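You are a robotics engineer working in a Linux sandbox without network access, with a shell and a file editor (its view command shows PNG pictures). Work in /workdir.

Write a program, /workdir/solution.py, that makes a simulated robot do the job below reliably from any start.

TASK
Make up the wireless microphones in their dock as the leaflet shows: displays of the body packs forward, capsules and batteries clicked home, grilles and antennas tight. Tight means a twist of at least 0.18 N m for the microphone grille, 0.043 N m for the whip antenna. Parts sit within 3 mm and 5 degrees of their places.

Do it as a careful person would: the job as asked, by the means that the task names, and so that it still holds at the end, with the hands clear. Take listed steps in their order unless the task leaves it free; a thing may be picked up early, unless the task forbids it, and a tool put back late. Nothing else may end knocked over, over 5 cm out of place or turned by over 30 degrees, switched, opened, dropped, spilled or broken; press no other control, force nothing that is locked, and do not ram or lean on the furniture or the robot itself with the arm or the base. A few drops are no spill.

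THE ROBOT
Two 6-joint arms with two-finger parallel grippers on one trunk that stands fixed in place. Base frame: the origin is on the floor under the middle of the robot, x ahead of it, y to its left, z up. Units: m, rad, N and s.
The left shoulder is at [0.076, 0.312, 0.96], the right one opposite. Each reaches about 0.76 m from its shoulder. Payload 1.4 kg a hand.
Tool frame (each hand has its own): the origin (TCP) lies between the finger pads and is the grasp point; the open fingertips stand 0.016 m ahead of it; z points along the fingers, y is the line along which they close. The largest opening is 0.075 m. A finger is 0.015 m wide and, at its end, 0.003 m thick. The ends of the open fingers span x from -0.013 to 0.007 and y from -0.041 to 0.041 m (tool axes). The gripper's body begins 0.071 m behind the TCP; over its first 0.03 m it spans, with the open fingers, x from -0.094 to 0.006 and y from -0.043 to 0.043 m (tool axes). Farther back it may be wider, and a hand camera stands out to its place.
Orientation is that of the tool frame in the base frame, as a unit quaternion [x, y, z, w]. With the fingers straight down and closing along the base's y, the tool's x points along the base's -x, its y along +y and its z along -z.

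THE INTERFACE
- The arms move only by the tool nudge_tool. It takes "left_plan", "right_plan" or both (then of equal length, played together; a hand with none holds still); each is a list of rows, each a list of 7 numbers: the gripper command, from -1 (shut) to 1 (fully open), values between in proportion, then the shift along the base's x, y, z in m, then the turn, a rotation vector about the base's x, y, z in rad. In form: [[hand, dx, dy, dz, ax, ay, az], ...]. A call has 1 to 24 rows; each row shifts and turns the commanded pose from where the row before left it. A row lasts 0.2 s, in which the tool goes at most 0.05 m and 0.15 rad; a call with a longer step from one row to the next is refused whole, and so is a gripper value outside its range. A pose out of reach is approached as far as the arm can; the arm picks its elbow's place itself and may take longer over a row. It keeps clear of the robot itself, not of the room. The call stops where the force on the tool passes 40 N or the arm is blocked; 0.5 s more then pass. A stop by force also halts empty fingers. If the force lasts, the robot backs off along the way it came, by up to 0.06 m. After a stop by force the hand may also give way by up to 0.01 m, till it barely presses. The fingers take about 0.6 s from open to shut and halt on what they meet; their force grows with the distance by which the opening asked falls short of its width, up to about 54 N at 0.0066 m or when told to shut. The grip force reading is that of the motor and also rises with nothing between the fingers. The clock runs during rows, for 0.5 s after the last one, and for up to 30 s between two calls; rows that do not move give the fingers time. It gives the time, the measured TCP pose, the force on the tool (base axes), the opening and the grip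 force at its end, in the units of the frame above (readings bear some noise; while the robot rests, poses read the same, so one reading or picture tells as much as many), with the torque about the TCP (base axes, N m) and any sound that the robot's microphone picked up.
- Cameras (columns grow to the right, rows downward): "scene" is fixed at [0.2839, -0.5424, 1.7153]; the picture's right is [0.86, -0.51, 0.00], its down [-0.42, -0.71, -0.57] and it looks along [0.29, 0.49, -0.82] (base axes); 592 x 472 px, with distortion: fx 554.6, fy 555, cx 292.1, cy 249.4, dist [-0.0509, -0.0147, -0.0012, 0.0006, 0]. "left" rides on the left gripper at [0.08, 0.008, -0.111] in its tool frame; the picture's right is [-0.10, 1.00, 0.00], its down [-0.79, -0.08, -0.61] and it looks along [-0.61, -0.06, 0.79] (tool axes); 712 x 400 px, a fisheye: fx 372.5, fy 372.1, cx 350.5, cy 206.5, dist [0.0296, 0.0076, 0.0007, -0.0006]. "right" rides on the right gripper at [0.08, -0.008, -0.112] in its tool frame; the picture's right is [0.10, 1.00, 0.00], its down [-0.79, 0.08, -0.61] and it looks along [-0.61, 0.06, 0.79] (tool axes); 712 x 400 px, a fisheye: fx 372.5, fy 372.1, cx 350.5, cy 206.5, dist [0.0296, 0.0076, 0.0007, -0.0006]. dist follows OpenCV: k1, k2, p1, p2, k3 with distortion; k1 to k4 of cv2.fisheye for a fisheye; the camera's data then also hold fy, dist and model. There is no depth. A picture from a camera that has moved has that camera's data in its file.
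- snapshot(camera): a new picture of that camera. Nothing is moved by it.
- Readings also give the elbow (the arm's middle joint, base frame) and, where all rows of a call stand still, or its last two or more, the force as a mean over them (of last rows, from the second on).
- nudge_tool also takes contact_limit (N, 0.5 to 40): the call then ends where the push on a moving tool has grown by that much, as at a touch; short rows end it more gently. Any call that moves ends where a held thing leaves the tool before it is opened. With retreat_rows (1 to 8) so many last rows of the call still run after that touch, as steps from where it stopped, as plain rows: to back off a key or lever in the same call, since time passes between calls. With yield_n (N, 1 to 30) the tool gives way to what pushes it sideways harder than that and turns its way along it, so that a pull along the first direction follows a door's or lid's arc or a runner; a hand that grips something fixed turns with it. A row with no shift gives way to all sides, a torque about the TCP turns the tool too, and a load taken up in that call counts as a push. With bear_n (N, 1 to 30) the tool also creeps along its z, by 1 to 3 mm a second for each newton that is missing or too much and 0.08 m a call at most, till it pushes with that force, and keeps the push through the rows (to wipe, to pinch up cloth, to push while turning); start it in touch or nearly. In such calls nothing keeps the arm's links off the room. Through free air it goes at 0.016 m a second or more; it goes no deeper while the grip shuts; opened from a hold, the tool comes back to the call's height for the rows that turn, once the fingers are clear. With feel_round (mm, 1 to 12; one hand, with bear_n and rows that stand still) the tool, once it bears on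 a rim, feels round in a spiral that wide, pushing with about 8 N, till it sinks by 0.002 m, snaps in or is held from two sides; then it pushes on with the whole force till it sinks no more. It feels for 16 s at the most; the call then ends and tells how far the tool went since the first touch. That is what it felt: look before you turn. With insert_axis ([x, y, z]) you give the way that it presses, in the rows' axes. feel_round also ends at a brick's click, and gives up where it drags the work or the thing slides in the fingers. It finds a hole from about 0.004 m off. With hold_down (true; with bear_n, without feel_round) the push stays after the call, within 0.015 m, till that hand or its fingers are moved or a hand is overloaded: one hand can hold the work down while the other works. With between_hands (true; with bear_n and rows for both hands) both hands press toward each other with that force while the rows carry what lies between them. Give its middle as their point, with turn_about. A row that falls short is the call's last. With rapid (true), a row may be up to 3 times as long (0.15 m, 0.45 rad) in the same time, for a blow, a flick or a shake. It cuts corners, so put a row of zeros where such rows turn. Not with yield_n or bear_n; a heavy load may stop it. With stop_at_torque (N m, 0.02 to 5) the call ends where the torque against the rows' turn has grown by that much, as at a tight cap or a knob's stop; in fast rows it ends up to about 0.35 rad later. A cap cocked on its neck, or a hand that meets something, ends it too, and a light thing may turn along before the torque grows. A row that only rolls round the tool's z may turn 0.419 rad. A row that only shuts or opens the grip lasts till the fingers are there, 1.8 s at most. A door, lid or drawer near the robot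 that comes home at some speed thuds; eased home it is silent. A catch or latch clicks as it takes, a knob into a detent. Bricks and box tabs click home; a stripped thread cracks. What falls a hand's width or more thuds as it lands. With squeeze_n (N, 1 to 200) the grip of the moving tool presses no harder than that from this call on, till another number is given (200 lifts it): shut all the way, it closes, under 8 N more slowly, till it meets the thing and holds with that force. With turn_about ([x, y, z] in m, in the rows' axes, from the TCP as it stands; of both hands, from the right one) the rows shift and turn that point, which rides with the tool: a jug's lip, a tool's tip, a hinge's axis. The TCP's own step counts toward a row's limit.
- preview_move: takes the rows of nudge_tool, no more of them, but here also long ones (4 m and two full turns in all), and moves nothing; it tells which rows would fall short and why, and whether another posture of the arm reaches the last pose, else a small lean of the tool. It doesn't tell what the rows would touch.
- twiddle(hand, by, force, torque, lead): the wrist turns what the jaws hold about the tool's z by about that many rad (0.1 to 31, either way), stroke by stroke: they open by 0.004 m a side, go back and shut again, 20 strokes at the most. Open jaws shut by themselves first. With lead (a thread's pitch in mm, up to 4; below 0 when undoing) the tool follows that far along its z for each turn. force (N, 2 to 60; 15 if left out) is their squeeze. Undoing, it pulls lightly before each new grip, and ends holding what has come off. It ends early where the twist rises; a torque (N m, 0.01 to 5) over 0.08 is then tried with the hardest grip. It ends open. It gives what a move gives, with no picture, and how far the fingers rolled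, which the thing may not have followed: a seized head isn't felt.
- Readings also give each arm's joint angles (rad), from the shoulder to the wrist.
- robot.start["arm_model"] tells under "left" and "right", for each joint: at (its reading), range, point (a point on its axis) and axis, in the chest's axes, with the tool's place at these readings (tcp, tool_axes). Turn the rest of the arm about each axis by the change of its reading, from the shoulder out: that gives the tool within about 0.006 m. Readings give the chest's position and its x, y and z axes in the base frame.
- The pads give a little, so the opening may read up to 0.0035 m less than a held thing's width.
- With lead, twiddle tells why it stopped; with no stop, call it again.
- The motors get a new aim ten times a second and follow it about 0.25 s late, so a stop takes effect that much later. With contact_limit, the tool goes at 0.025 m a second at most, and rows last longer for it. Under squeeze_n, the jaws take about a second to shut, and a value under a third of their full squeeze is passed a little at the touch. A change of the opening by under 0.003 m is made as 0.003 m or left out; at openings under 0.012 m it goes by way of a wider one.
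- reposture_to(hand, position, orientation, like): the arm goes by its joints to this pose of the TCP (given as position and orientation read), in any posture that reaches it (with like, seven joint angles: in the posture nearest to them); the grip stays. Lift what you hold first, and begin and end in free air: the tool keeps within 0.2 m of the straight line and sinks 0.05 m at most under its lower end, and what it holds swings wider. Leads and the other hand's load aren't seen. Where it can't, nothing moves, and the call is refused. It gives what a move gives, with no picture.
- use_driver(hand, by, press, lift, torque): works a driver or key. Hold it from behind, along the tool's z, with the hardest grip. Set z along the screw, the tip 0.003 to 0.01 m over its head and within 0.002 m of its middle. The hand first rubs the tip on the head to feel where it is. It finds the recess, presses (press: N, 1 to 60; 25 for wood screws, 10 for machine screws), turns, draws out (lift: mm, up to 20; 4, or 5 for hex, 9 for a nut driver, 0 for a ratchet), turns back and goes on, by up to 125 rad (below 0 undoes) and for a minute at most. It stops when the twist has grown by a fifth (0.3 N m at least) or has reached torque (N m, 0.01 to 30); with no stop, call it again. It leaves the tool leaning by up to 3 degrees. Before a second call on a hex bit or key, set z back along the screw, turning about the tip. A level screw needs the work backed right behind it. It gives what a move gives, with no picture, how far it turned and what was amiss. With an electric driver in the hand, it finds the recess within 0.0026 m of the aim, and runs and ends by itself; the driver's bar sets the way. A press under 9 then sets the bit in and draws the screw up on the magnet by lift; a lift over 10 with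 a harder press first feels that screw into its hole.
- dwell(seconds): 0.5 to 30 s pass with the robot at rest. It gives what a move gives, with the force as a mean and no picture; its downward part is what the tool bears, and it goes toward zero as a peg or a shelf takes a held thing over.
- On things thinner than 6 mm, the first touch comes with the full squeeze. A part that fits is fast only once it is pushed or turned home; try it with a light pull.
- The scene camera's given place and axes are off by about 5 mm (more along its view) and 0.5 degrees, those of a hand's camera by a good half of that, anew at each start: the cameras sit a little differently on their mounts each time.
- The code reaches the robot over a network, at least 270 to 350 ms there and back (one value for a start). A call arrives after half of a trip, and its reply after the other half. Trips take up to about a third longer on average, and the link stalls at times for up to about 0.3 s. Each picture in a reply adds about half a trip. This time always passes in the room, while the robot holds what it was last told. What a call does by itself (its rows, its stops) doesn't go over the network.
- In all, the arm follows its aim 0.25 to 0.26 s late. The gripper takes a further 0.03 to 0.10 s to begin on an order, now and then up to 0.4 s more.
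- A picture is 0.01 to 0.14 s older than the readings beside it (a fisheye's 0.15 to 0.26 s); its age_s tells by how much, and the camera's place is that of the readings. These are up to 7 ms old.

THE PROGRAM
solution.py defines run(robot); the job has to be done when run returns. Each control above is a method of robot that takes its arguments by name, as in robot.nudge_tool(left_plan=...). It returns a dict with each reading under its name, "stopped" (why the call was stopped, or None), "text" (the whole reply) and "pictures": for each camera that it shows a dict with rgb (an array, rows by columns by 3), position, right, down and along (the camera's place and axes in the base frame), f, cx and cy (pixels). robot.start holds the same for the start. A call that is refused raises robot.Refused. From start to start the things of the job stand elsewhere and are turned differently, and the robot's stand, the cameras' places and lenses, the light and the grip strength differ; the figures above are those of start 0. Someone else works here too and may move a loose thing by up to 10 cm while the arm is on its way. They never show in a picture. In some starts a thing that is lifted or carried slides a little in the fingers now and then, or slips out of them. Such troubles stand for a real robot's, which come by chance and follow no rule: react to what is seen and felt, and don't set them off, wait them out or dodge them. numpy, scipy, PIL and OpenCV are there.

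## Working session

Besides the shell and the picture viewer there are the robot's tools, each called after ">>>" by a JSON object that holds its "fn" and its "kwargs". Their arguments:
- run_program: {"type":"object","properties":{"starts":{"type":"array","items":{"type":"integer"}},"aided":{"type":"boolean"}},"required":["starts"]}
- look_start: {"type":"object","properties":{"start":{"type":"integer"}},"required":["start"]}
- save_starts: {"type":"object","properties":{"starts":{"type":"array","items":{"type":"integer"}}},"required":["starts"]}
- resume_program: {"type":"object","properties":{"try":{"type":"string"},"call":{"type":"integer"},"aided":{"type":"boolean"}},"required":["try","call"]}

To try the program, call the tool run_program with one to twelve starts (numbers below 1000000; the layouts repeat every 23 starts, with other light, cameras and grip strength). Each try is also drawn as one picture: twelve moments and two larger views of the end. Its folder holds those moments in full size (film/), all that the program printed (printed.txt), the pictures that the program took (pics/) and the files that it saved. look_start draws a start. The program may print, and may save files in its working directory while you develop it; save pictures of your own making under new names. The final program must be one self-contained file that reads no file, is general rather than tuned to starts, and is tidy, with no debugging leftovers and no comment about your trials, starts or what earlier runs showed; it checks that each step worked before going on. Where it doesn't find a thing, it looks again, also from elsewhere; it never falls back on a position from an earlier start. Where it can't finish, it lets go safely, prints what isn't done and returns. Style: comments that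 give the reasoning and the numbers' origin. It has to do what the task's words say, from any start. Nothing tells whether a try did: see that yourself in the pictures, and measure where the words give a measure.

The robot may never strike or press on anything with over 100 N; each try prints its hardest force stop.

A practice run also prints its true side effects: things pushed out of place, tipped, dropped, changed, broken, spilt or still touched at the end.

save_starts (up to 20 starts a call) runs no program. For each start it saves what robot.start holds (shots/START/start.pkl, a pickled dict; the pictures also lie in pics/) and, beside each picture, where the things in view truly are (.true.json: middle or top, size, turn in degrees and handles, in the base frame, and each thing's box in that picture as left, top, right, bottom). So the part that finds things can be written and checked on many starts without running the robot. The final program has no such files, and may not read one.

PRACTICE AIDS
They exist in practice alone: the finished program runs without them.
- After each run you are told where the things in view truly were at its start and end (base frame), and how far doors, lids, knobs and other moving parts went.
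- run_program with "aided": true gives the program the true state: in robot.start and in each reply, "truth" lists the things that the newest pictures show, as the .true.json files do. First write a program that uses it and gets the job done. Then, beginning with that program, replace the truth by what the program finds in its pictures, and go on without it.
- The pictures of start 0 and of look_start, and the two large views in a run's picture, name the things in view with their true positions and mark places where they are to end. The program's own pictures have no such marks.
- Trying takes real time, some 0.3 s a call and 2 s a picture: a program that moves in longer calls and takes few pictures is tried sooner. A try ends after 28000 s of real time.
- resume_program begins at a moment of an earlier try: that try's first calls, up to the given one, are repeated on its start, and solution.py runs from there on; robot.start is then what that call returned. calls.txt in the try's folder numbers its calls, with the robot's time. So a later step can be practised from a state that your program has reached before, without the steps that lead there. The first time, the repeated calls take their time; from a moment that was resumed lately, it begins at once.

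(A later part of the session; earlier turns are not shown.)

```bash
cd /workdir; cat src/f_plan.py
```

```text
# ----------------------------------------------------------------------------
# Choosing grasps. A part goes to its seat in one grasp if some grasp fits both
# where it lies and where it belongs; else it is put down on the way, turned or
# nearer the other arm, and taken anew.
# ----------------------------------------------------------------------------
# Right by the robot's shelf the hand has to lean backward, and 37 degrees is as far as the table lets it.
TILTS = np.r_[-165:0:15, 0:30:10, 30:80:5, 80:130:10, 135:181:15, -127, -53, -37, 127] * DEG
APPROACH_GAP, RELEASE_GAP = 16 * MM, 8 * MM  # opening beyond the part's width
BACK_OFF = 60 * MM
NO = np.inf


class Grasps:
    """Tool poses in a part's frame, each with the width of the part there and a cost."""

    def __init__(self, rows):
        self.T, self.width, self.cost = (np.array(column) for column in zip(*rows))


def family(azimuths, width, heights, contacts, turn=UPRIGHT):
    """Grasps, in degrees and mm, whose jaws close square to the part's length while the tool tilts from it by any of TILTS.

    A height is (how far up the part, cost); a contact is (x, z, cost), the spot on the pads that takes it.
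    A `turn` of the whole family makes the jaws close on the part's ends instead.
    """
    return [(shift(0, 0, height * MM) @ turn @ leaning(azimuth * DEG, tilt) @ shift(-x * MM, 0, -z * MM), width * MM, dear + shallow)
            for azimuth in azimuths for height, dear in heights for x, z, shallow in contacts for tilt in TILTS]


def grasps_of(*families):
    return Grasps([row for arguments in families for row in family(*arguments)])


DEEP, SHALLOW, TIP, VERY_TIP = (0, 2, 0.0), (1.5, 8, 0.3), (2, 11.5, 0.7), (2.5, 13.3, 1.2)
PACK_GRASPS = grasps_of(((90, 270), 64, ((62, 0.3), (72, 0.5)), (DEEP, SHALLOW)),
                        ((0, 180), 32, ((58, 0.0), (70, 0.1)), (DEEP,)))
RING_GRASPS = grasps_of(((0,), 35, ((6.5, 0), (8, 0.3), (9.5, 0.8)), (TIP,)))
GRASPS = {
    HANDLE: grasps_of(((0,), 33, ((75, 0.1), (95, 0.0), (115, 0.3)), (DEEP, SHALLOW))),
    RED_RING: RING_GRASPS, BLUE_RING: RING_GRASPS,
    CAPSULE: grasps_of(((0,), 20, ((15, 0), (18, 0.3), (21, 1.0)), (DEEP, SHALLOW, TIP)),
                       ((0, 180), 26, ((13, 0.5),), (TIP,), rot_z(np.pi / 2) @ rot_x(np.pi / 2))),
    GRILLE: grasps_of(((0,), 47, ((31, 0),), (DEEP, SHALLOW))),
    BLACK_PACK: PACK_GRASPS, BEIGE_PACK: PACK_GRASPS,
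    ANTENNA: grasps_of(((0,), 12.8, ((22, 0), (28, 0.2)), (DEEP, SHALLOW, TIP, VERY_TIP))),
    BATTERY: grasps_of(((90, 270), 36, ((31, 0), (52, 0)), (SHALLOW, TIP, VERY_TIP)),
                       ((0, 180), 14, ((52, 0),), (SHALLOW,)),
                       ((0, 180), 61.6, ((30.8, 0.5),), (TIP, VERY_TIP, (4, 15, 2.0)), rot_x(np.pi / 2))),
}

# Shut fingers press with the front edge of their tips; these poses hover 4 mm over a part's top.
FINGER_EDGE, PRESS_HOVER = np.array([6.5, 0, 16.5]) * MM, 4 * MM
PRESSES = {shape: grasps_of((azimuths, 0, (((shape.size[2] + PRESS_HOVER) / MM, 0),), ((*FINGER_EDGE[::2] / MM, 0),)))
           for shape, azimuths in ((CAPSULE, (0,)), (BATTERY, range(0, 180, 15)))}


def alike(shape, T):
    """The poses that can't be told from T, as far as jaws that close level can use them."""
    if shape is BATTERY:
        return T @ rot_z(np.array([0, np.pi]))
    if shape not in ROUND:
        return T[None]
    if abs(T[2, 2]) > 0.9:
        return T @ rot_z(np.arange(0, 360, 10) * DEG)
    poses = T @ rot_z(np.arctan2(T[2, 1], T[2, 0]) + np.array([0, np.pi]))
    return np.concatenate([poses, poses @ upside_down(shape)]) if shape in RINGS else poses


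def strain(q):
    """The cost of a posture: joints near their ends, an elbow nearly straight, a wrist bent far sideways."""
    room = joint_room(q)
    cost = 2.5 * np.exp(-np.maximum(room, 0) / 0.12) + 0.8 * np.exp(-np.maximum(q[..., 2] - ELBOW_BEND, 0) / 0.3)
    return np.where((room > 0.05) & (q[..., 2] > ELBOW_BEND + 0.12), cost + 0.35 * q[..., 4] ** 2, NO)


def toll_for(thing, T):
    """The cost of putting a thing down in a pose. A battery that stands on its end tips easily."""
    return 1.2 + 2.5 * (thing.shape is BATTERY and T[2, 2] > 0.9)


def hardest_push(side, q, point):
    """The robot calls its arm blocked when a wrist joint gives way by 0.45 rad, which takes 4.5 N m."""
    return 4.2 / np.maximum(np.abs(levers(side, q, point)[..., 3:]).max(-1), 0.01)


class Station:
    """A pose of a part with the cost of each arm, equivalent pose and grasp there.

    Reach is cheap to reckon and done at once; room is looked at only when a plan wants the station.
    The hand has to be able to back off, to `lift` the part and to open by `gap`; with `swing`, to turn
    it clockwise by so many steps of 10 degrees; with `pushing`, it should be able to bear down hard.
    `skews` are the angles, seen from above, by which the jaws may be out of square with the part.
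    """

    def __init__(self, world, thing, T, lift=0.03, gap=APPROACH_GAP, grasps=None, toll=0.0, swing=0, pushing=False, skews=(0,)):
        self.world, self.thing, self.T, self.lift, self.gap, self.swing = world, thing, T, lift, gap, swing
        self.grasps, self.checked, self.skewed = grasps or GRASPS[thing.shape], False, any(skews)
        middle, poses = shift(place(T, thing.shape.centre)), alike(thing.shape, T)
        self.poses = np.concatenate([middle @ rot_z(skew) @ inverse(middle) @ poses for skew in skews[:len(skews) if len(poses) < 5 else 1]])
        self.opening = np.minimum(self.grasps.width + gap, WIDEST)
        tools = self.poses[:, None] @ self.grasps.T
        # The jaws have to close level and come from above or from the side.
        usable = (np.abs(tools[..., 2, 1]) < 0.3) & (tools[..., 2, 2] < 0.2)
        self.cost = np.full((2,) + usable.shape, NO)

        def reach_cost(arm, tools):
            q = arm.joints(self.stops(tools))
            weak = np.maximum(28 - hardest_push(arm.side, q[0], FINGER_EDGE), 0) if pushing else 0
            return strain(q).max(0) + toll + 0.3 * weak

        for arm, cost in zip(world.arms, self.cost):
            cost[usable] = in_batches(partial(reach_cost, arm), 1000, tools[usable])

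    def stops(self, tools):
        """These tool poses as they are, backed off, lifted, and half backed off."""
        return np.array([tools, tools @ shift(0, 0, -BACK_OFF), shift(0, 0, self.lift) @ tools, tools @ shift(0, 0, -BACK_OFF / 2)])

    def room(self, arm, stop, v, g):
        return self.world.room(arm, arm.joints(self.stops(self.poses[v] @ self.grasps.T[g])[stop]), self.opening[g], low=True,
                               instead={self.thing: None if stop == 2 else self.T}, partner=(arm.partner.home, WIDEST))

    def check(self):
        if self.checked:
            return self
        for arm, cost in zip(self.world.arms, self.cost):
            for stop, weight in enumerate((3, 2, 1, 0)):
                room = in_batches(partial(self.room, arm, stop), 200, *np.nonzero(cost < NO))
                cost[cost < NO] += np.where(room > 0.5 * MM, weight * np.exp(-np.abs(room) / (3.5 * MM)), NO)
        self.cost = np.max([np.roll(self.cost, steps, 1) for steps in range(self.swing + 1)], 0)
        self.checked = True
        return self

    def best(self):
        return self.cost.min(1)

    def pose_for(self, a, g):
        return self.poses[self.cost[a, :, g].argmin()]


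def plan_legs(start, goal, stops, tolls):
    """The cheapest chain of (arm index, grasp index, from, to) between two stations, or None. `tolls` add to each arm's grasps."""
    start.check()
    goal.check()
    grasp_cost = start.grasps.cost + tolls
    while True:
        via = np.array([stop.best() for stop in stops]).reshape((len(stops),) + start.best().shape)
        # holding[n][arm, grasp]: the cost of having the part in that grasp after putting it down n times
        holding, came = [start.best() + grasp_cost], []
        for _ in range(3 if stops else 0):
            arriving = (holding[-1] + via).reshape(len(stops), -1)
            leaving = arriving.min(1)[:, None, None] + via + grasp_cost
            came.append((leaving.argmin(0), arriving.argmin(1)))
            holding.append(leaving.min(0))
        totals = np.array(holding) + goal.best()
        if not np.isfinite(totals.min()):
            return None
        n, a, g = np.unravel_index(totals.argmin(), totals.shape)
        legs, to = [], goal
        for stop_for, grasp_for in reversed(came[:n]):
            s = stop_for[a, g]
            legs.insert(0, (a, g, stops[s], to))
            to, (a, g) = stops[s], np.unravel_index(grasp_for[s], via.shape[1:])
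        legs.insert(0, (a, g, start, to))
        unchecked = [leg[3] for leg in legs if not leg[3].checked]
        if not unchecked:
            return legs
        for stop in unchecked:
            stop.check()


# Screwing. Straight down, the hands reach hardly any seat, so a hand takes the part from the side and
# swings round it, stroke by stroke.
SWING_STEP = 5 * DEG
SWING_GAP = 12 * MM
TURNING = {GRILLE: GRASPS[GRILLE], ANTENNA: grasps_of(((0,), 12.8, ((22, 0),), (DEEP, SHALLOW)))}


def widest_swing(world, arm, thing, leant, margin):
    """The best (cost, grasp, lowest heading, highest heading, heading to come and go by). Wide swings need few strokes.

    The hand has to be able to go along when the part gives way by `leant`, with that `margin` left in each joint.
    """
    grasps = TURNING[thing.shape]
    tools = thing.T @ rot_z(np.arange(0, 2 * np.pi - 1e-6, SWING_STEP))[:, None] @ grasps.T
    q = arm.joints(np.array([tools, tools @ shift(0, 0, -BACK_OFF)]))
    cost = np.where((tools[..., 2, 2] < 0.2) & (tools[..., 2, 0] < 0.1), strain(q) + grasps.cost, NO)
    cost[0, joint_room(arm.joints(leant @ tools)) < margin] = NO
    room = in_batches(lambda q: world.room(arm, q, grasps.width[0] + SWING_GAP, partner=(arm.partner.home, WIDEST)), 200, q[cost < NO])
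    cost[cost < NO] += np.where(room > 2.5 * MM, 2 * np.exp(-np.abs(room) / (5 * MM)), NO)
    at, away = cost
    best, worst, entry = (NO,), at, away
    for steps in range(1, 21):
        worst, entry = np.maximum(worst, np.roll(at, -steps, 0)), np.minimum(entry, np.roll(away, -steps, 0))
        total = worst + 0.3 * entry + 30 / steps
        k, g = np.unravel_index(total.argmin(), total.shape)
        if steps >= 5 and total[k, g] < best[0]:
            door = np.roll(away[:, g], -k)[:steps + 1].argmin()
            best = (total[k, g], g, *((k + np.array([0, steps, door])) * SWING_STEP))
    return best
```

```bash
cd /workdir; export OPENBLAS_NUM_THREADS=1 PYTHONPATH=$PYTHONPATH:dev; cat > dev/t70.py <<'E'
# dataset of fallen grilles -> /tmp/grilles.pkl, crops -> view/a.png
from offline import *
G=load(); globals().update(G)
import builtins; print=builtins.print
out=[]
for n in (175,176,178,181,182):
    d=f'/workdir/runs/058_start{n}'; got=[]
    for f in sorted(glob.glob(d+'/ov/*.pkl')):
        o=pickle.load(open(f,'rb'))
        for t in o['truth'] or []:
            if 'grille' in t['name'] and t['centre'][2]<.775 and t['tilt']>20 and not (n==176 and t['centre'][0]>.6):
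                v=View(o['picture'],o['T']); c=np.array(t['centre']); u=v.project(c)
                if v.shows(u,25) and v.grain(c)<1.5e-3: got.append(dict(o,run=n,look=int(f[-7:-4]),t=t))
    print(n,len(got)); out+=got
pickle.dump(out,open('/tmp/grilles.pkl','wb'))
ims=[]
for o in [out[i] for i in np.linspace(0,len(out)-1,45).astype(int)]:
    v=View(o['picture'],o['T']); c=np.array(o['t']['centre']); u=v.project(c); r=int(.05/v.grain(c))
    im=cv2.resize(cv2.getRectSubPix(v.rgb,(2*r,2*r),tuple(map(float,u))),(200,200),interpolation=cv2.INTER_CUBIC)[::-1,::-1].copy()
    cv2.putText(im,'%d:%d t%d'%(o['run'],o['look'],o['t']['tilt']),(2,14),0,.5,(255,255,0),1); ims.append(im)
cv2.imwrite('view/a.png',np.vstack([np.hstack(ims[i:i+9]) for i in range(0,45,9)])[...,::-1])
E
python3 dev/t70.py
```

```text
175 56
176 201
178 52
181 55
182 80
```

View /workdir/view/a.png

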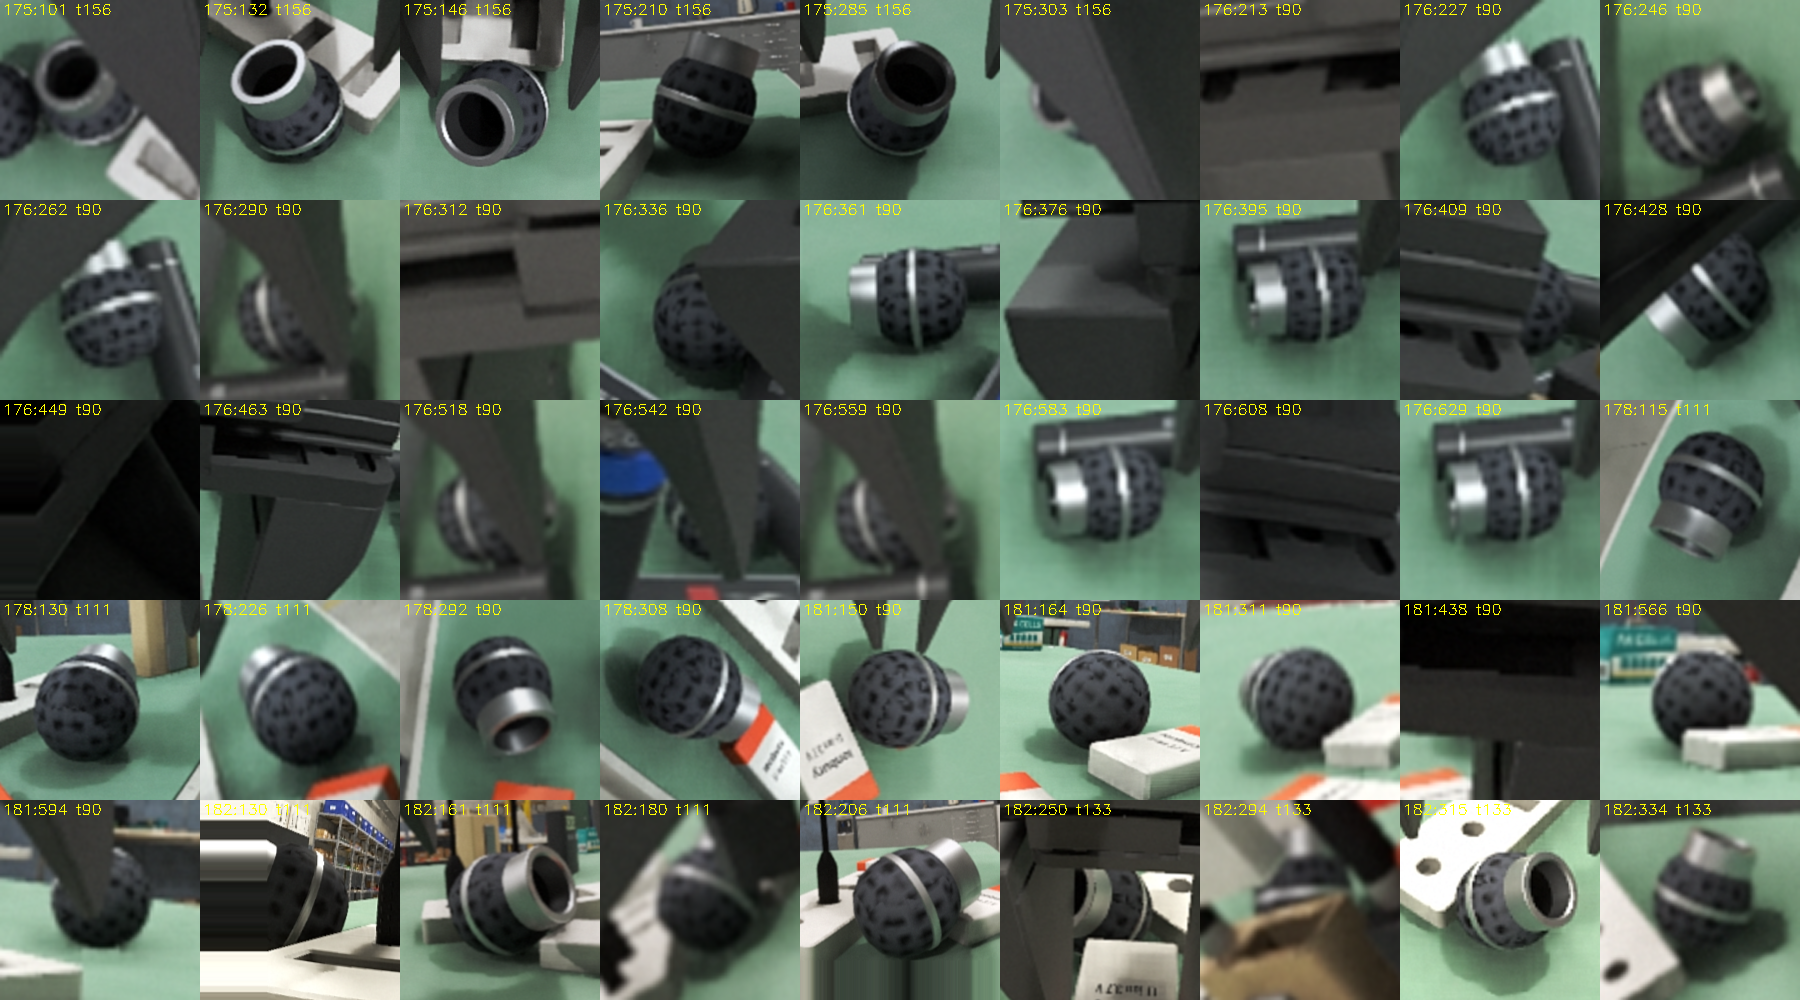

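```bash
cd /workdir; cat src/c_vision2.py; sed -n 1,53p src/b_shapes.py; sed -n 64,114p src/b_shapes.py; sed -n 78,96p src/c_vision.py
```

```text
# ----------------------------------------------------------------------------
# Finding things by colour and shape. A pose is rated by how much better the
# thing's colours explain the pixels it would cover than what is known so far.
# ----------------------------------------------------------------------------
UNEXPLAINED = 7.0  # the misfit granted to a pixel that is like nothing known
# For a pose: the evidence and the area in view, in pixels; the share of the thing that is in view; and
# the shares of that which have the thing's own colours and the table's.
Rating = namedtuple('Rating', 'evidence size shown match bare')


def tint(rgb):
    """Two hues and a brightness, on log scales: a shadow changes only the last."""
    c = np.log(np.asarray(rgb, np.float32) + 10)
    return np.stack([c[..., 0] - c[..., 1], c[..., 2] - c[..., 1], c.mean(-1)], -1)


def hue_miss(tints, hue, least, most):
    """The squared distance of seen hues from one that may be washed out or deepened by these factors."""
    r, b = tints[..., 0], tints[..., 1]
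    deep = np.clip((r * hue[..., 0] + b * hue[..., 1]) / (hue[..., 0] ** 2 + hue[..., 1] ** 2 + 1e-9), least, most)
    return (r - deep * hue[..., 0]) ** 2 + (b - deep * hue[..., 1]) ** 2


def misfit(tints, expected):
    """How badly seen tints fit expected ones, in squared spreads. The spreads are those of the parts in many pictures."""
    light = tints[..., 2] - expected[..., 2]
    # The hue of a dark thing is little more than the light's cast and the camera's grain.
    spread = 0.06 + 0.06 * np.hypot(expected[..., 0], expected[..., 1]) + 0.1 * np.maximum(4.5 - expected[..., 2], 0)
    return (hue_miss(tints, expected, 0.6, 1.35) / spread ** 2
            + ((light + 0.15) / 0.45) ** 2 + (np.maximum(np.abs(light + 0.15) - 0.6, 0) / 0.25) ** 2)


def table_in(view):
    """The picture's tints, brought to the usual exposure, and how badly each fits the table.

    The table's own hue is taken from the picture, since a bright exposure washes it out.
    """
    tints, usual = tint(view.smooth), tint(TABLE_COLOUR)
    green = tints[(tints[..., 0] < -0.1) & (tints[..., 1] < -0.05) & (tints[..., 2] > 4.2)]
    own = np.median(green[::7], 0) if len(green) > 0.03 * view.size.prod() else usual
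    tints[..., 2] += usual[2] - own[2]
    shade = np.maximum(np.abs(usual[2] - tints[..., 2] - 0.25) - 0.5, 0)
    return tints, hue_miss(tints, own, 0.85, 1.5) / 0.027 ** 2 + (shade / 0.1) ** 2


@cache
def swatches(shape):
    """Points spread evenly over a shape's outside, with their normals, the whole area, and their tints."""
    rng, solids = np.random.default_rng(0), [s for s in shape.solids if not s.flat]
    triangles = np.vstack([s.triangles for s in solids])
    owner = np.concatenate([[k] * len(s.triangles) for k, s in enumerate(solids)])
    normals = np.cross(triangles[:, 1] - triangles[:, 0], triangles[:, 2] - triangles[:, 0]) / 2
    normals *= np.sign(np.sum(normals * (triangles.mean(1) - [solids[k].corners.mean(0) for k in owner]), 1))[:, None]
    area = np.linalg.norm(normals, axis=1)
    picked = rng.choice(len(area), 4000, p=area / area.sum())
    points = np.einsum('nk,nkd->nd', rng.dirichlet(np.ones(3), len(picked)), triangles[picked])
    normals, colours = unit(normals[picked]), np.array([s.colour for s in solids])[owner[picked]]
    outside = np.array([not s.vague for s in solids])[owner[picked]]
    for solid in shape.solids:
        depth = ((points + (not solid.flat) * 0.1 * MM * normals) @ solid.normals.T - solid.offsets).max(1)
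        if solid.flat:
            colours[depth < 0.2 * MM] = solid.colour
            outside &= (depth > 0.2 * MM) | (not solid.vague)
        else:
            outside &= depth > 0
    points, normals, colours = points[outside], normals[outside], colours[outside]
    # Each next point is the one farthest from all before, so any leading share of them is spread evenly.
    order, apart = [0], np.full(len(points), np.inf)
    while len(order) < 400:
        apart = np.minimum(apart, np.linalg.norm(np.c_[points, 0.003 * normals] - np.r_[points[order[-1]], 0.003 * normals[order[-1]]], axis=1))
        order.append(apart.argmax())
    return points[order], normals[order], np.full(len(order), area.sum() * outside.mean()), tint(colours[order])


class Canvas:
    """A picture together with the best account of each pixel so far: how far off it is and how badly it fits."""

    def __init__(self, view):
        self.view = view
        self.tints, self.table = table_in(view)
        self.misfit, self.depth = np.minimum(self.table, UNEXPLAINED), np.full(self.table.shape, np.inf)

    @cached_property
    def sights(self):
        """Each pixel's ray in the camera's own axes, which stay true while its pose is fitted."""
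        return self.view.rays(np.stack(np.meshgrid(*map(np.arange, self.view.size)), -1)) @ self.view.T[:3, :3]

    def rays(self, at):
        return self.sights[at] @ self.view.T[:3, :3].T

    def under(self, pixels):
        """Row and column for each position, and whether it lies in the picture."""
        column, row = np.moveaxis(np.clip(np.rint(pixels), 0, self.view.size - 1).astype(int), -1, 0)
        return (row, column), self.view.shows(pixels, 1)

    def within(self, centre, radius):
        """The pixels whose rays pass through a ball."""
        to_centre = place(inverse(self.view.T), centre)
        along = self.sights @ to_centre
        return np.nonzero((to_centre @ to_centre - along ** 2 < radius ** 2) & (along > -radius))[0]

    def covered(self, shape, T):
        """The pixels that a body would cover, with its depth there."""
        near = self.within(place(T, shape.centre), shape.radius)
        depth = in_batches(lambda at: render(self.view.eye, self.rays(at), [(shape, T)])[0], 4000, near)
        front = depth < self.depth.flat[near]
        return near[front], depth[front]

    def grown(self, at, pixels):
        mask = np.zeros(self.depth.shape, np.uint8)
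        mask.flat[at] = 1
        return cv2.dilate(mask, cv2.getStructuringElement(cv2.MORPH_ELLIPSE, (2 * pixels + 1,) * 2)) > 0

    def paint(self, shape, T):
        """Let a known thing account for its pixels; the holder only for pale ones, since things stand in it."""
        at, depth = self.covered(shape, T)
        self.depth.flat[at] = depth
        self.misfit[self.grown(at, 2) & ((shape is not HOLDER) | (self.tints[..., 2] > 4.4))] = 0

    def blank(self, at, margin):
        """Leave out pixels that the robot may hide."""
        self.depth[self.grown(at, margin)] = 0

    def keep_to(self, outline):
        """Leave out what lies beyond the table, given points (x, y) that outline it."""
        on_level = self.view.on_level(self.rays(slice(None)), TABLE_Z)[:, :2]
        self.depth.flat[~inside(outline, on_level, -0.01)] = 0

    def gain(self, at, own, mottled=False):
        """The evidence in each pixel for a thing that has this misfit there. For a mottled one, any strange pixel counts."""
        so_far = self.misfit[at]
        return np.maximum((so_far - own) / UNEXPLAINED, np.where(so_far < UNEXPLAINED, -0.8, 0.6 * mottled - 0.3))

    def dabs(self, shape, poses, count):
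        """For a stack of poses: the swatches' places, the area in pixels that each shows, their distances and tints.

        Faces seen at a slant count for less than their area, since blur mixes them with their surroundings.
        """
        points, normals, areas, tints = (a[:count] for a in swatches(shape))
        points, normals = place(poses, points), normals @ poses[:, :3, :3].swapaxes(1, 2)
        sight = self.view.eye - points
        distance, facing = np.sqrt(np.einsum('pnd,pnd->pn', sight, sight)), np.einsum('pnd,pnd->pn', normals, sight)
        return points, np.maximum(facing, 0) ** 2 * areas / count * self.view.focal.prod() / distance ** 4, distance, tints

    def rate(self, shape, poses, count=400):
        points, area, distance, tints = self.dabs(shape, poses, count)
        at, in_picture = self.under(self.view.project(points))
        shown = area * (in_picture & (distance < self.depth[at]))
        own, table, size = misfit(self.tints[at], tints), self.table[at], shown.sum(1) + 1e-6
        return Rating(np.sum(shown * self.gain(at, own, shape.mottled), 1), size, size / (area.sum(1) + 1e-5),
                      np.sum(shown * (own < np.minimum(table, UNEXPLAINED)), 1) / size,
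                      np.sum(shown * (table < np.minimum(own, 4)), 1) / size)

    def outlined(self, shape, T, poses):
        """For poses not far from T: the share of a shape's outline at which the picture changes more across than along."""
        view, edges = self.view, Edges(self.view, [(shape, T)], [0], 6.0)
        if not len(edges.owner):
            return np.zeros(len(poses))

        def share(poses):
            points = place(poses, edges.local)
            pixels = view.project(points)
            at, in_picture = self.under(pixels)
            shown = edges.weight * in_picture * (np.linalg.norm(points - view.eye, axis=2) < self.depth[at] + 2 * MM)
            across, along = (np.linalg.norm(view.colours(pixels + 3 * way) - view.colours(pixels - 3 * way), axis=2)
                             for way in (edges.normals, edges.normals[:, ::-1] * [1, -1]))
            return np.sum(shown * np.clip((across - along) / 25, 0, 1), 1) / (shown.sum(1) + 0.15 * edges.weight.sum())

        return in_batches(share, 300, poses)

    def stands_free(self, shape, T):
        """The share of a body's surroundings that is accounted for: it is low where the body is part of a larger one."""
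        at = self.covered(shape, T)[0]
        around = self.grown(at, 5) & ~self.grown(at, 2)
        return np.mean(np.where(self.depth[around] == 0, 0.5, self.misfit[around] < UNEXPLAINED)) if around.any() else 0

    def search(self, shape, rest, allowed, rng):
        """The best poses, at up to six places, of a thing that rests in this way.

        Random poses are put where pixels have the thing's colours; the best at each place breeds, ever more finely.
        """
        coarse = (slice(None, None, 2),) * 2
        hues, shares = np.unique(swatches(shape)[3], axis=0, return_counts=True)
        hopeful = np.any([self.gain(coarse, misfit(self.tints[coarse], hue)) > 0.3 for hue in hues[shares > 0.15 * shares.sum()]], 0)
        rows, columns = np.nonzero(hopeful & (self.depth[coarse] > 0))
        xy = self.view.on_level(self.view.rays(2 * np.c_[columns, rows]), TABLE_Z + place(rest, shape.centre)[2])[:, :2]
        xy = xy[allowed(xy)]
        if not len(xy):
            return np.zeros((0, 4, 4))
        # One seed for each cell of the table, so that small patches get as many tries as large ones.
        xy = xy[np.unique(np.rint(xy / (0.15 * shape.radius)), axis=0, return_index=True)[1]]
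        count = min(20 * len(xy), 3000)
        tries = np.c_[xy[rng.integers(len(xy), size=count)], rng.uniform(0, 2 * np.pi, count)]

        def evidence(tries, swatch_count):
            poses = resting(shape, rest, tries[..., :2], tries[..., 2]).reshape(-1, 4, 4)
            return self.rate(shape, poses, swatch_count).evidence.reshape(tries.shape[:-1])

        first, best = evidence(tries, 60), []
        while len(best) < 6 and first.max() > 0:
            best.append(tries[first.argmax()])
            first[np.linalg.norm(tries[:, :2] - best[-1][:2], axis=1) < 0.6 * shape.radius] = 0
        best = np.reshape(best, (-1, 3))
        for swatch_count, step in ((80, 0.8), (80, 0.5), (120, 0.3), (200, 0.16), (200, 0.09), (400, 0.05)):
            young = best[:, None] + step * np.array([0.3 * shape.radius, 0.3 * shape.radius, 0.7]) * rng.normal(size=(50, 3))
            young[:, 0] = young[:, 1] = best
            young[:, 1::4, 2] += np.pi
            best = young[np.arange(len(best)), evidence(young, swatch_count).argmax(1)]
        return resting(shape, rest, best[:, :2], best[:, 2])


# ----------------------------------------------------------------------------
# Shapes: convex solids, given in mm, that serve both to predict what a camera
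# sees and to keep the hands clear of things
# ----------------------------------------------------------------------------
class Solid:
    """A convex solid. `trust` weighs its edges in a fit; a `flat` one is only a print on another.

    Only on large pale things do the `creases` between two faces show well enough to be used. The colour of
    a `vague` one can't be relied on: bright metal mirrors the table, and holes and thin rods show what is behind.
    """

    def __init__(self, corners, colour, rounding=(0, 0), trust=1.0, flat=False, creases=False, tapered=False, vague=False):
        corners = np.asarray(corners, float) * MM
        hull = ConvexHull(corners)
        face, planes = np.full(len(hull.equations), -1), []
        for i, plane in enumerate(hull.equations):
            if face[i] < 0:
                face[(hull.equations[:, :3] @ plane[:3] > 1 - 1e-7) & (face < 0)] = len(planes)
                planes.append(plane)
        planes = np.array(planes)
        self.normals, self.offsets = planes[:, :3], -planes[:, 3]
        edges = np.array([(*np.delete(hull.simplices[i], k), face[i], face[j])
                          for i in range(len(face)) for k, j in enumerate(hull.neighbors[i])
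                          if face[i] < face[j]])
        self.ends, self.faces = corners[edges[:, :2]], edges[:, 2:]
        self.sharp = np.prod(self.normals[self.faces], 1).sum(1) < 0.5
        self.corners, self.triangles = corners, corners[hull.simplices]
        self.centre = (corners.max(0) + corners.min(0)) / 2
        self.half = corners.max(0) - self.centre
        self.radius = np.linalg.norm(corners - self.centre, axis=1).max()
        self.rounding, self.tapered, self.vague = np.array(rounding) * MM, tapered, vague
        self.colour, self.trust, self.flat, self.creases = np.array(colour, float), trust, flat, creases

    def hits(self, origin, rays):
        """Which rays meet the solid, how far off, and on which face."""
        to_centre = self.centre - origin
        along = rays @ to_centre
        near = np.nonzero((to_centre @ to_centre - along ** 2 < self.radius ** 2) & (along > -self.radius))[0]
        slope = rays[near] @ self.normals.T
        slope[np.abs(slope) < 1e-12] = 1e-12
        reach = (self.offsets - self.normals @ origin) / slope
        entry = np.where(slope < 0, reach, -np.inf)
        face = entry.argmax(1)
        first = entry[np.arange(len(near)), face]
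        met = (first > 0) & (first < np.where(slope > 0, reach, np.inf).min(1))
        return near[met], first[met], face[met]

    def outline(self, eye):
        a, b = (self.normals @ eye > self.offsets)[self.faces].T
        return self.ends[(a != b) | (a & b & self.sharp & self.creases)]


def loop(half_x, half_y, corner, z, at=(0, 0), steps=6):
    a = (np.arange(4 * steps) + 0.5) * np.pi / (2 * steps)
    r = corner / np.sqrt(np.cos(np.pi / (4 * steps)))  # the polygon straddles the true arc
    return np.c_[at[0] + np.sign(np.cos(a)) * (half_x - corner) + r * np.cos(a),
                 at[1] + np.sign(np.sin(a)) * (half_y - corner) + r * np.sin(a), np.full(4 * steps, z)]


def lathe(profile, colour, at=(0, 0), **options):
    options.setdefault('rounding', (max(r for r, _ in profile), 0))
    return Solid(np.vstack([loop(r, r, r, z, at) for r, z in profile]), colour, **options)


def tube(radius, z0, z1, colour, **options):
    return lathe([(radius, z0), (radius, z1)], colour, **options)


def block(half_x, half_y, corner, z0, z1, colour, **options):
    corners = [loop(half_x, half_y, corner, z, steps=3) for z in (z0, z1)]
    return Solid(np.vstack(corners), colour, (corner, 0), **options)


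def brick(xs, ys, zs, colour, **options):
    return Solid([(x, y, z) for x in xs for y in ys for z in zs], colour, **options)


def spot(radius, z, colour, **options):
    return tube(radius, z - 0.05, z + 0.05, colour, flat=True, **options)


def patch(xs, ys, z, colour, **options):
    return brick(xs, ys, (z - 0.05, z + 0.05), colour, flat=True, **options)


def skin(solids, spacing):
    """Points spread over the solids; `spacing` gives their distance at each place."""
    rng = np.random.default_rng(0)
    triangles = np.vstack([s.triangles for s in solids if not s.flat])
    area = np.linalg.norm(np.cross(triangles[:, 1] - triangles[:, 0], triangles[:, 2] - triangles[:, 0]), axis=1)
    picked = triangles[rng.choice(len(area), 3000, p=area / area.sum())]
    edges = np.vstack([s.ends[s.sharp] for s in solids if not s.flat])
    along = np.linspace(0.1, 0.9, 9)[:, None, None]
    pool = np.vstack([triangles.reshape(-1, 3), (edges[:, 0] * along + edges[:, 1] * (1 - along)).reshape(-1, 3),
                      np.einsum('nk,nkd->nd', rng.dirichlet(np.ones(3), len(picked)), picked)])
    points = []
    while len(pool):
        points.append(pool[0])
        pool = pool[np.linalg.norm(pool - pool[0], axis=1) > spacing(pool[0])]
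    return np.array(points)


                         borderMode=cv2.BORDER_REPLICATE)


def render(eye, rays, bodies):
    """Depth, colour and owner along these rays for a list of (shape, pose). An unknown colour is nan."""
    depth, owner = np.full(len(rays), np.inf), np.full(len(rays), -1)
    on_table = rays[:, 2] * 1.0 < TABLE_Z - eye[2]
    colour = np.where(on_table[:, None], TABLE_COLOUR, np.nan)
    for index, (shape, T) in enumerate(bodies):
        R = T[:3, :3]
        to_centre = R @ shape.centre + T[:3, 3] - eye
        along = rays @ to_centre
        near = np.nonzero((to_centre @ to_centre - along ** 2 < shape.radius ** 2) & (along > -shape.radius))[0]
        if not len(near):
            continue
        local_eye, local_rays = (eye - T[:3, 3]) @ R, rays[near] @ R
        for solid in shape.solids:
            met, reach, face = solid.hits(local_eye, local_rays)
            front = reach < depth[near[met]]
```

```bash
cd /workdir; export OPENBLAS_NUM_THREADS=1 PYTHONPATH=$PYTHONPATH:dev; sed -n 1,78p src/c_vision.py | grep -n "def \|class \|\"\"\"" ; grep -n "^def " -A1 src/a_geometry.py | grep -v "^--" | cut -c1-170 | head -60; python3 - <<'E'
import pickle
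o=pickle.load(open('/tmp/grilles.pkl','rb')); print(o[3]['t'])
E
```

```text
6:def camera_pose(picture):
11:class View:
12:    """A picture with its lens and the pose from which it was taken."""
14:    def __init__(self, picture, T):
22:    def smooth(self):
26:    def eye(self):
29:    def stretch(self, angle):
33:    def project(self, points):
46:    def rates(self, points):
47:        """How each point's pixel moves for a twist (shift at the base's origin, turn) of what it lies on."""
52:    def grain(self, point):
53:        """The size of a pixel at that point."""
56:    def rays(self, pixels):
68:    def on_level(self, rays, z):
71:    def shows(self, pixels, border=4):
75:    def colours(self, pixels):
76:        """Colours at a 2-d array of pixel positions."""
20:def shift(*xyz):
21-    p = np.asarray(xyz[0], float) if len(xyz) == 1 else np.stack(np.broadcast_arrays(*xyz), -1)
27:def turn(axis, angle):
28-    angle = np.asarray(angle, float)
37:def rot_x(angle):
38-    return turn(0, angle)
41:def rot_y(angle):
42-    return turn(1, angle)
45:def rot_z(angle):
46-    return turn(2, angle)
49:def pose(R, p):
50-    T = shift(p)
55:def inverse(T):
56-    R = np.swapaxes(T[..., :3, :3], -1, -2)
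60:def place(T, points):
61-    return np.asarray(points, float) @ np.swapaxes(T[..., :3, :3], -1, -2) + (
65:def unit(v):
66-    v = np.asarray(v, float)
70:def small_move(d):
71-    """The pose of a shift d[:3] and a rotation vector d[3:]."""
75:def gap(A, B):
76-    """Shift and rotation vector, in base axes, that lead from pose B to pose A."""
80:def moved(T, d):
81-    """T after a shift and a turn about its own origin, both in base axes."""
85:def wrap(angle):
86-    return (angle + np.pi) % (2 * np.pi) - np.pi
89:def inside(outline, xy, margin=0.0):
90-    """Whether points lie that far within the convex hull of an outline's points."""
95:def in_batches(function, size, *arrays):
96-    """Apply a function to a few rows of the arrays at a time, which takes far less memory."""
100:def angle_between(a, b):
101-    return np.arccos(np.clip(np.sum(unit(a) * unit(b), -1), -1, 1))
117:def joints_for(side, T):
118-    """Joint angles for tool poses. Out of reach, the elbow reads below its range."""
135:def arm_frames(side, q):
136-    """Frames at the shoulder, elbow, pitch joint, wrist centre and TCP."""
145:def tool_at(side, q):
146-    return arm_frames(side, q)[-1]
149:def jacobian(side, q):
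150-    """Shift and turn of the tool, in base axes, for each joint."""
157:def joint_room(q):
158-    """How far the nearest joint is from the end of its range."""
162:def leaning(heading, tilt):
163-    """The tool with level jaws, tilted from straight down toward that heading."""
{'name': 'microphone grille', 'centre': [0.335, -0.313, 0.77], 'size': [0.047, 0.047, 0.056], 'yaw': 7.0, 'tilt': 156, 'foot_top_z': [0.731, 0.81]}
```

```bash
cd /workdir; export OPENBLAS_NUM_THREADS=1 PYTHONPATH=$PYTHONPATH:dev; cat > dev/t71.py <<'E'
# grille axis estimator on /tmp/grilles.pkl
from offline import *
G=load(); globals().update(G)
import builtins; print=builtins.print
SH={s.name:s for s in STOCK}
ZB=32.; R=23.6
BALL=np.array([0,0,ZB])*MM
SPH=Shape('sph',[lathe([(max(R*np.cos(a),.5),ZB+R*np.sin(a)) for a in np.linspace(-1.5,1.5,11)],(62,65,69))])
def rolled(tilt): return shift(0,0,(R+.3)*MM)@rot_y(tilt*DEG)@shift(-BALL)
TIL=(90,111,133,156); HEAD=np.arange(0,360,6)
ROT=np.array([np.eye(4),rot_y(np.pi)]+[rot_z(h*DEG)@rot_y(t*DEG) for t in TIL for h in HEAD]); LAB=[(0,0),(180,0)]+[(t,h) for t in TIL for h in HEAD]
def banded(self,poses):
    view,light=self.view,self.tints[...,2]
    centre=place(poses[0],BALL); a=np.arange(0,360,10)*DEG
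    def circle(r,z,out=1.,up=0.):
        points=place(poses,np.c_[r*np.cos(a),r*np.sin(a),z+0*a]*MM); sight=view.eye-points; d=np.linalg.norm(sight,axis=2)
        facing=np.sum(np.c_[out*np.cos(a),out*np.sin(a),up+0*a]@poses[:,:3,:3].swapaxes(1,2)*sight,2)/d
        at,inp=self.under(view.project(points))
        return at,np.maximum(facing,0)*inp*(d<self.depth[at]),points
    (b,shown,_),s1,s2=circle(R,ZB),circle(R-.6,ZB-5),circle(R-.6,ZB+5)
    bright=np.max([light[circle(R,ZB+k)[0]] for k in (-1,0,1)],0)
    band=np.sum(np.minimum(shown,.5)*2*(np.clip((bright-np.maximum(light[s1[0]],light[s2[0]]))/.4,0,1)-.3),1)/18
    disc=self.within(centre,.9*R*MM); disc=disc[self.depth.flat[disc]>np.linalg.norm(centre-view.eye)]
    mesh=np.percentile(light.flat[disc],40) if len(disc) else 4
    collar=0
    for r,z,out,up,area in ((16.5,3,1,0,6),(16.5,9,1,0,6),(15,0,0,-1,4)):
        at,shown,points=circle(r,z,out,up); ray=unit(points-view.eye); c=centre-view.eye
        over=np.linalg.norm(np.cross(ray,c),axis=2)<R*MM; behind=over&(np.sum((points-centre)*ray,2)>0)
        g=np.where(over,np.clip((light[at]-mesh-.3)/.3,-1,1),np.clip((self.misfit[at]-4)/3,-1,1))
        collar=collar+np.sum(shown*~behind*g,1)*area/140
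    return band,collar
if __name__=='__main__':
    D=pickle.load(open('/tmp/grilles.pkl','rb')); rng=np.random.default_rng(0); ims=[]; res=[]
    for k,o in enumerate(D):
        if o['run']==176 and k%4: continue
        v=View(o['picture'],o['T']); c=np.array(o['t']['centre']); cv=Canvas(v)
        fi=iter(FINGERS[::-1]+FINGERS)
        scr=[(next(fi) if n=='finger' else PALM if n=='palm' else SH[n],T) for n,T in o['bodies']]; scr=[(s,T) for s,T in scr if not(s is GRILLE and np.linalg.norm(place(T,s.centre)-c)<.035)]
        for s,T in scr:
            if s.name in('finger','palm'): cv.blank(cv.covered(s,T)[0],4)
            else: cv.paint(s,T)
        P=cv.search(SPH,rolled(0),lambda xy:np.linalg.norm(xy-c[:2],axis=1)<.03,rng)
        if not len(P): continue
        r=cv.rate(SPH,P); T=P[r.evidence.argmax()]
        if r.shown[r.evidence.argmax()]<.7 or np.linalg.norm(place(T,BALL)-c)>.025: continue
        T,n,ag=fit_alone(v,SPH,T,spread_of((3,3,.3),0),scr); ball=place(T,BALL)
        poses=shift(ball)@ROT@shift(-BALL); b,cl=banded(cv,poses); s=b+cl; i=s.argmax()
        res.append((o['run'],o['look'],tuple(c),o['t']['tilt'],b,cl,v.grain(c),ag,ball))
        u=v.project(ball); rr=int(.045/v.grain(c)); im=cv2.resize(cv2.getRectSubPix(v.rgb,(2*rr+1,2*rr+1),tuple(map(float,u))),(220,220),interpolation=cv2.INTER_CUBIC)
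        for sh,col in ((GRILLE,(255,0,0)),(SPH,(255,255,0))):
            e=Edges(v,[(sh,poses[i])],[0],rr/20)
            for p in (v.project(e.points([(sh,poses[i])]))-u)*220/(2*rr+1)+109.5: cv2.circle(im,(int(p[0]*8),int(p[1]*8)),6,col,-1,8,3)
        im=im[::-1,::-1].copy(); cv2.putText(im,'%d:%d t%d %s'%(o['run'],o['look'],o['t']['tilt'],'%d/%d'%LAB[i]),(2,14),0,.45,(255,255,0),1); ims.append((v.grain(c),im))
    pickle.dump(res,open('/tmp/gr.pkl','wb'))
    last=None
    for run,look,c,t,b,cl,g,ag,_ in res:
        if (run,c,t)!=last: print('\n##',run,t,end=': ')
        last=(run,c,t); i=(b+cl).argmax(); print('%d/%d(%.1f %.1f)'%(*LAB[i],b[i],cl[i]),end=' ')
    ims=[im for g,im in ims if g<.0006]; ims=[ims[i] for i in np.linspace(0,len(ims)-1,32).astype(int)]
    cv2.imwrite('view/a.png',np.vstack([np.hstack(ims[i:i+8]) for i in range(0,32,8)])[...,::-1])
E
timeout 550 python3 dev/t71.py
```

```text
## 175 156: 90/342(-0.0 0.6) 111/48(-0.2 0.3) 156/294(-0.1 0.5) 156/348(0.1 0.8) 133/312(0.3 0.6) 90/318(-0.0 0.9) 90/264(0.0 0.8) 156/300(-0.1 0.4) 156/324(0.0 1.1) 133/318(0.3 0.9) 156/312(0.3 1.1) 156/306(-0.0 1.2) 156/312(-0.0 1.2) 156/318(-0.1 1.2) 90/318(0.0 0.9) 90/312(0.1 0.9) 
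## 175 156: 90/18(-0.2 0.9) 156/24(0.5 1.0) 156/24(0.1 0.9) 156/24(0.5 0.9) 156/30(0.5 0.9) 156/66(0.1 0.9) 156/12(0.5 1.0) 111/276(0.0 0.9) 156/30(-0.1 1.1) 156/24(-0.1 0.9) 111/306(0.0 0.6) 90/192(-0.0 0.4) 133/126(-0.0 0.5) 90/18(-0.1 0.9) 90/54(0.0 0.8) 90/204(-0.1 0.4) 156/18(-0.1 0.8) 156/18(-0.1 1.0) 156/30(0.4 1.0) 90/18(-0.2 0.9) 156/24(0.3 0.7) 90/18(-0.2 0.9) 156/6(-0.1 0.6) 
## 176 90: 90/324(0.4 0.9) 90/330(0.3 1.0) 90/330(0.4 0.9) 90/318(0.4 0.7) 
## 176 90: 90/324(0.5 0.5) 90/318(0.4 0.7) 111/192(-0.1 1.0) 90/318(0.5 0.6) 90/222(-0.1 0.3) 90/318(0.3 0.6) 90/318(0.5 0.5) 90/318(0.5 0.6) 90/324(0.5 0.5) 90/312(0.1 0.9) 90/312(0.4 0.7) 90/306(0.3 0.9) 90/330(0.4 0.6) 90/324(0.5 0.8) 90/312(0.1 0.9) 90/324(0.4 0.7) 90/318(0.4 0.8) 90/318(0.4 0.8) 
## 178 180: 180/0(0.1 0.7) 156/156(-0.2 0.7) 
## 178 111: 111/108(0.1 0.9) 111/96(0.3 1.0) 111/102(0.1 1.1) 156/60(0.0 0.8) 111/108(0.3 0.9) 156/42(0.0 0.6) 111/102(0.3 0.8) 111/108(0.3 0.7) 111/96(0.2 1.0) 156/120(-0.2 0.8) 111/108(0.4 0.6) 156/42(0.1 0.6) 111/108(0.3 0.4) 111/90(0.3 0.8) 111/102(0.5 0.2) 111/102(0.5 0.4) 111/108(0.5 0.3) 156/168(-0.2 0.8) 156/168(-0.1 0.8) 156/168(-0.2 0.9) 
## 178 90: 90/102(-0.1 0.4) 180/0(-0.1 1.0) 90/108(0.3 0.8) 156/78(-0.2 0.8) 90/108(0.2 1.0) 156/96(-0.1 0.9) 156/72(-0.2 0.1) 156/0(0.1 0.1) 90/108(0.2 1.1) 156/90(-0.1 0.9) 156/78(-0.1 0.1) 90/108(0.2 1.0) 90/102(-0.1 0.0) 90/102(0.4 0.9) 133/72(-0.1 0.8) 90/108(0.2 0.9) 156/78(-0.0 0.9) 133/150(-0.1 -0.1) 156/354(-0.1 0.8) 133/48(0.0 0.4) 133/18(-0.1 0.6) 
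## 181 90: 133/228(-0.0 0.6) 90/192(0.5 0.5) 90/192(0.5 0.5) 111/198(-0.0 0.6) 156/168(-0.1 0.9) 111/198(-0.0 0.6) 156/174(-0.1 0.9) 133/234(-0.1 0.6) 90/198(0.5 0.6) 90/192(0.5 0.3) 111/198(-0.0 0.6) 156/132(-0.1 0.9) 133/234(-0.1 0.7) 156/174(-0.1 0.8) 133/198(-0.0 0.6) 156/174(-0.0 0.8) 156/114(-0.1 0.9) 133/84(-0.1 0.9) 156/102(-0.1 0.9) 133/246(-0.1 1.0) 133/264(-0.1 1.0) 133/264(-0.1 1.0) 133/222(-0.1 0.8) 90/198(-0.2 0.4) 111/252(-0.1 0.8) 90/198(0.4 0.5) 90/222(-0.1 0.1) 90/198(-0.2 0.4) 133/252(-0.1 0.3) 90/222(-0.1 0.1) 90/198(-0.2 0.4) 133/162(-0.1 0.5) 90/204(-0.1 0.1) 90/198(0.4 0.4) 90/192(-0.1 0.2) 133/210(0.0 0.7) 156/318(-0.2 0.9) 133/294(-0.1 0.7) 111/210(-0.0 0.2) 90/180(0.2 0.5) 
## 181 90: 133/168(-0.0 0.5) 156/36(-0.1 0.6) 156/120(0.0 0.7) 
## 182 111: 111/42(0.3 0.2) 111/42(0.4 0.2) 111/36(0.4 0.9) 111/42(0.5 0.4) 0/0(-0.1 0.0) 111/48(0.2 -0.0) 111/48(0.5 0.4) 111/30(0.5 1.1) 156/204(0.0 0.9) 111/42(0.5 -0.3) 111/42(0.3 0.6) 111/36(0.1 0.7) 111/42(0.4 0.7) 
## 182 111: 111/66(0.1 0.7) 111/36(0.4 0.5) 111/42(0.3 0.2) 111/30(0.2 0.5) 111/36(0.4 0.8) 111/42(0.3 0.5) 0/0(-0.1 0.1) 0/0(-0.1 -0.3) 111/42(0.3 0.5) 111/42(0.4 0.5) 111/30(0.2 0.6) 111/36(0.1 1.0) 111/30(0.2 0.6) 111/24(0.1 0.4) 111/42(0.4 0.7) 111/42(0.4 0.8) 133/24(-0.1 0.9) 111/42(0.4 0.2) 111/42(0.4 0.2) 111/42(0.4 0.2) 111/36(0.3 0.7) 111/18(0.2 0.9) 111/36(0.2 0.6) 111/54(0.4 0.7) 156/330(-0.1 0.9) 156/30(-0.0 0.8) 111/30(-0.1 0.6) 111/36(-0.0 0.7) 111/30(-0.0 1.0) 111/36(-0.1 1.0) 111/36(-0.0 1.0) 
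## 182 133: 133/0(0.2 0.5) 133/12(0.4 0.0) 133/18(0.5 0.6) 133/12(0.5 1.0) 133/6(0.4 1.1) 133/12(0.5 1.0) 133/12(0.5 1.0) 133/6(0.4 1.0) 133/6(0.5 0.7) 133/6(0.5 0.8) 133/6(0.5 0.9) 133/0(0.4 0.5) 133/6(0.4 0.9) 133/0(-0.0 1.1) 133/0(0.4 0.5) 133/0(0.1 0.9) 133/354(-0.1 0.8) 133/6(0.4 0.7) 133/354(0.4 0.6) 111/54(-0.2 0.9) 133/6(0.3 0.6) 133/0(-0.0 0.4) 133/102(0.2 0.8) 133/6(0.5 0.7) 133/354(0.2 0.9) 133/6(0.3 0.5) 
```

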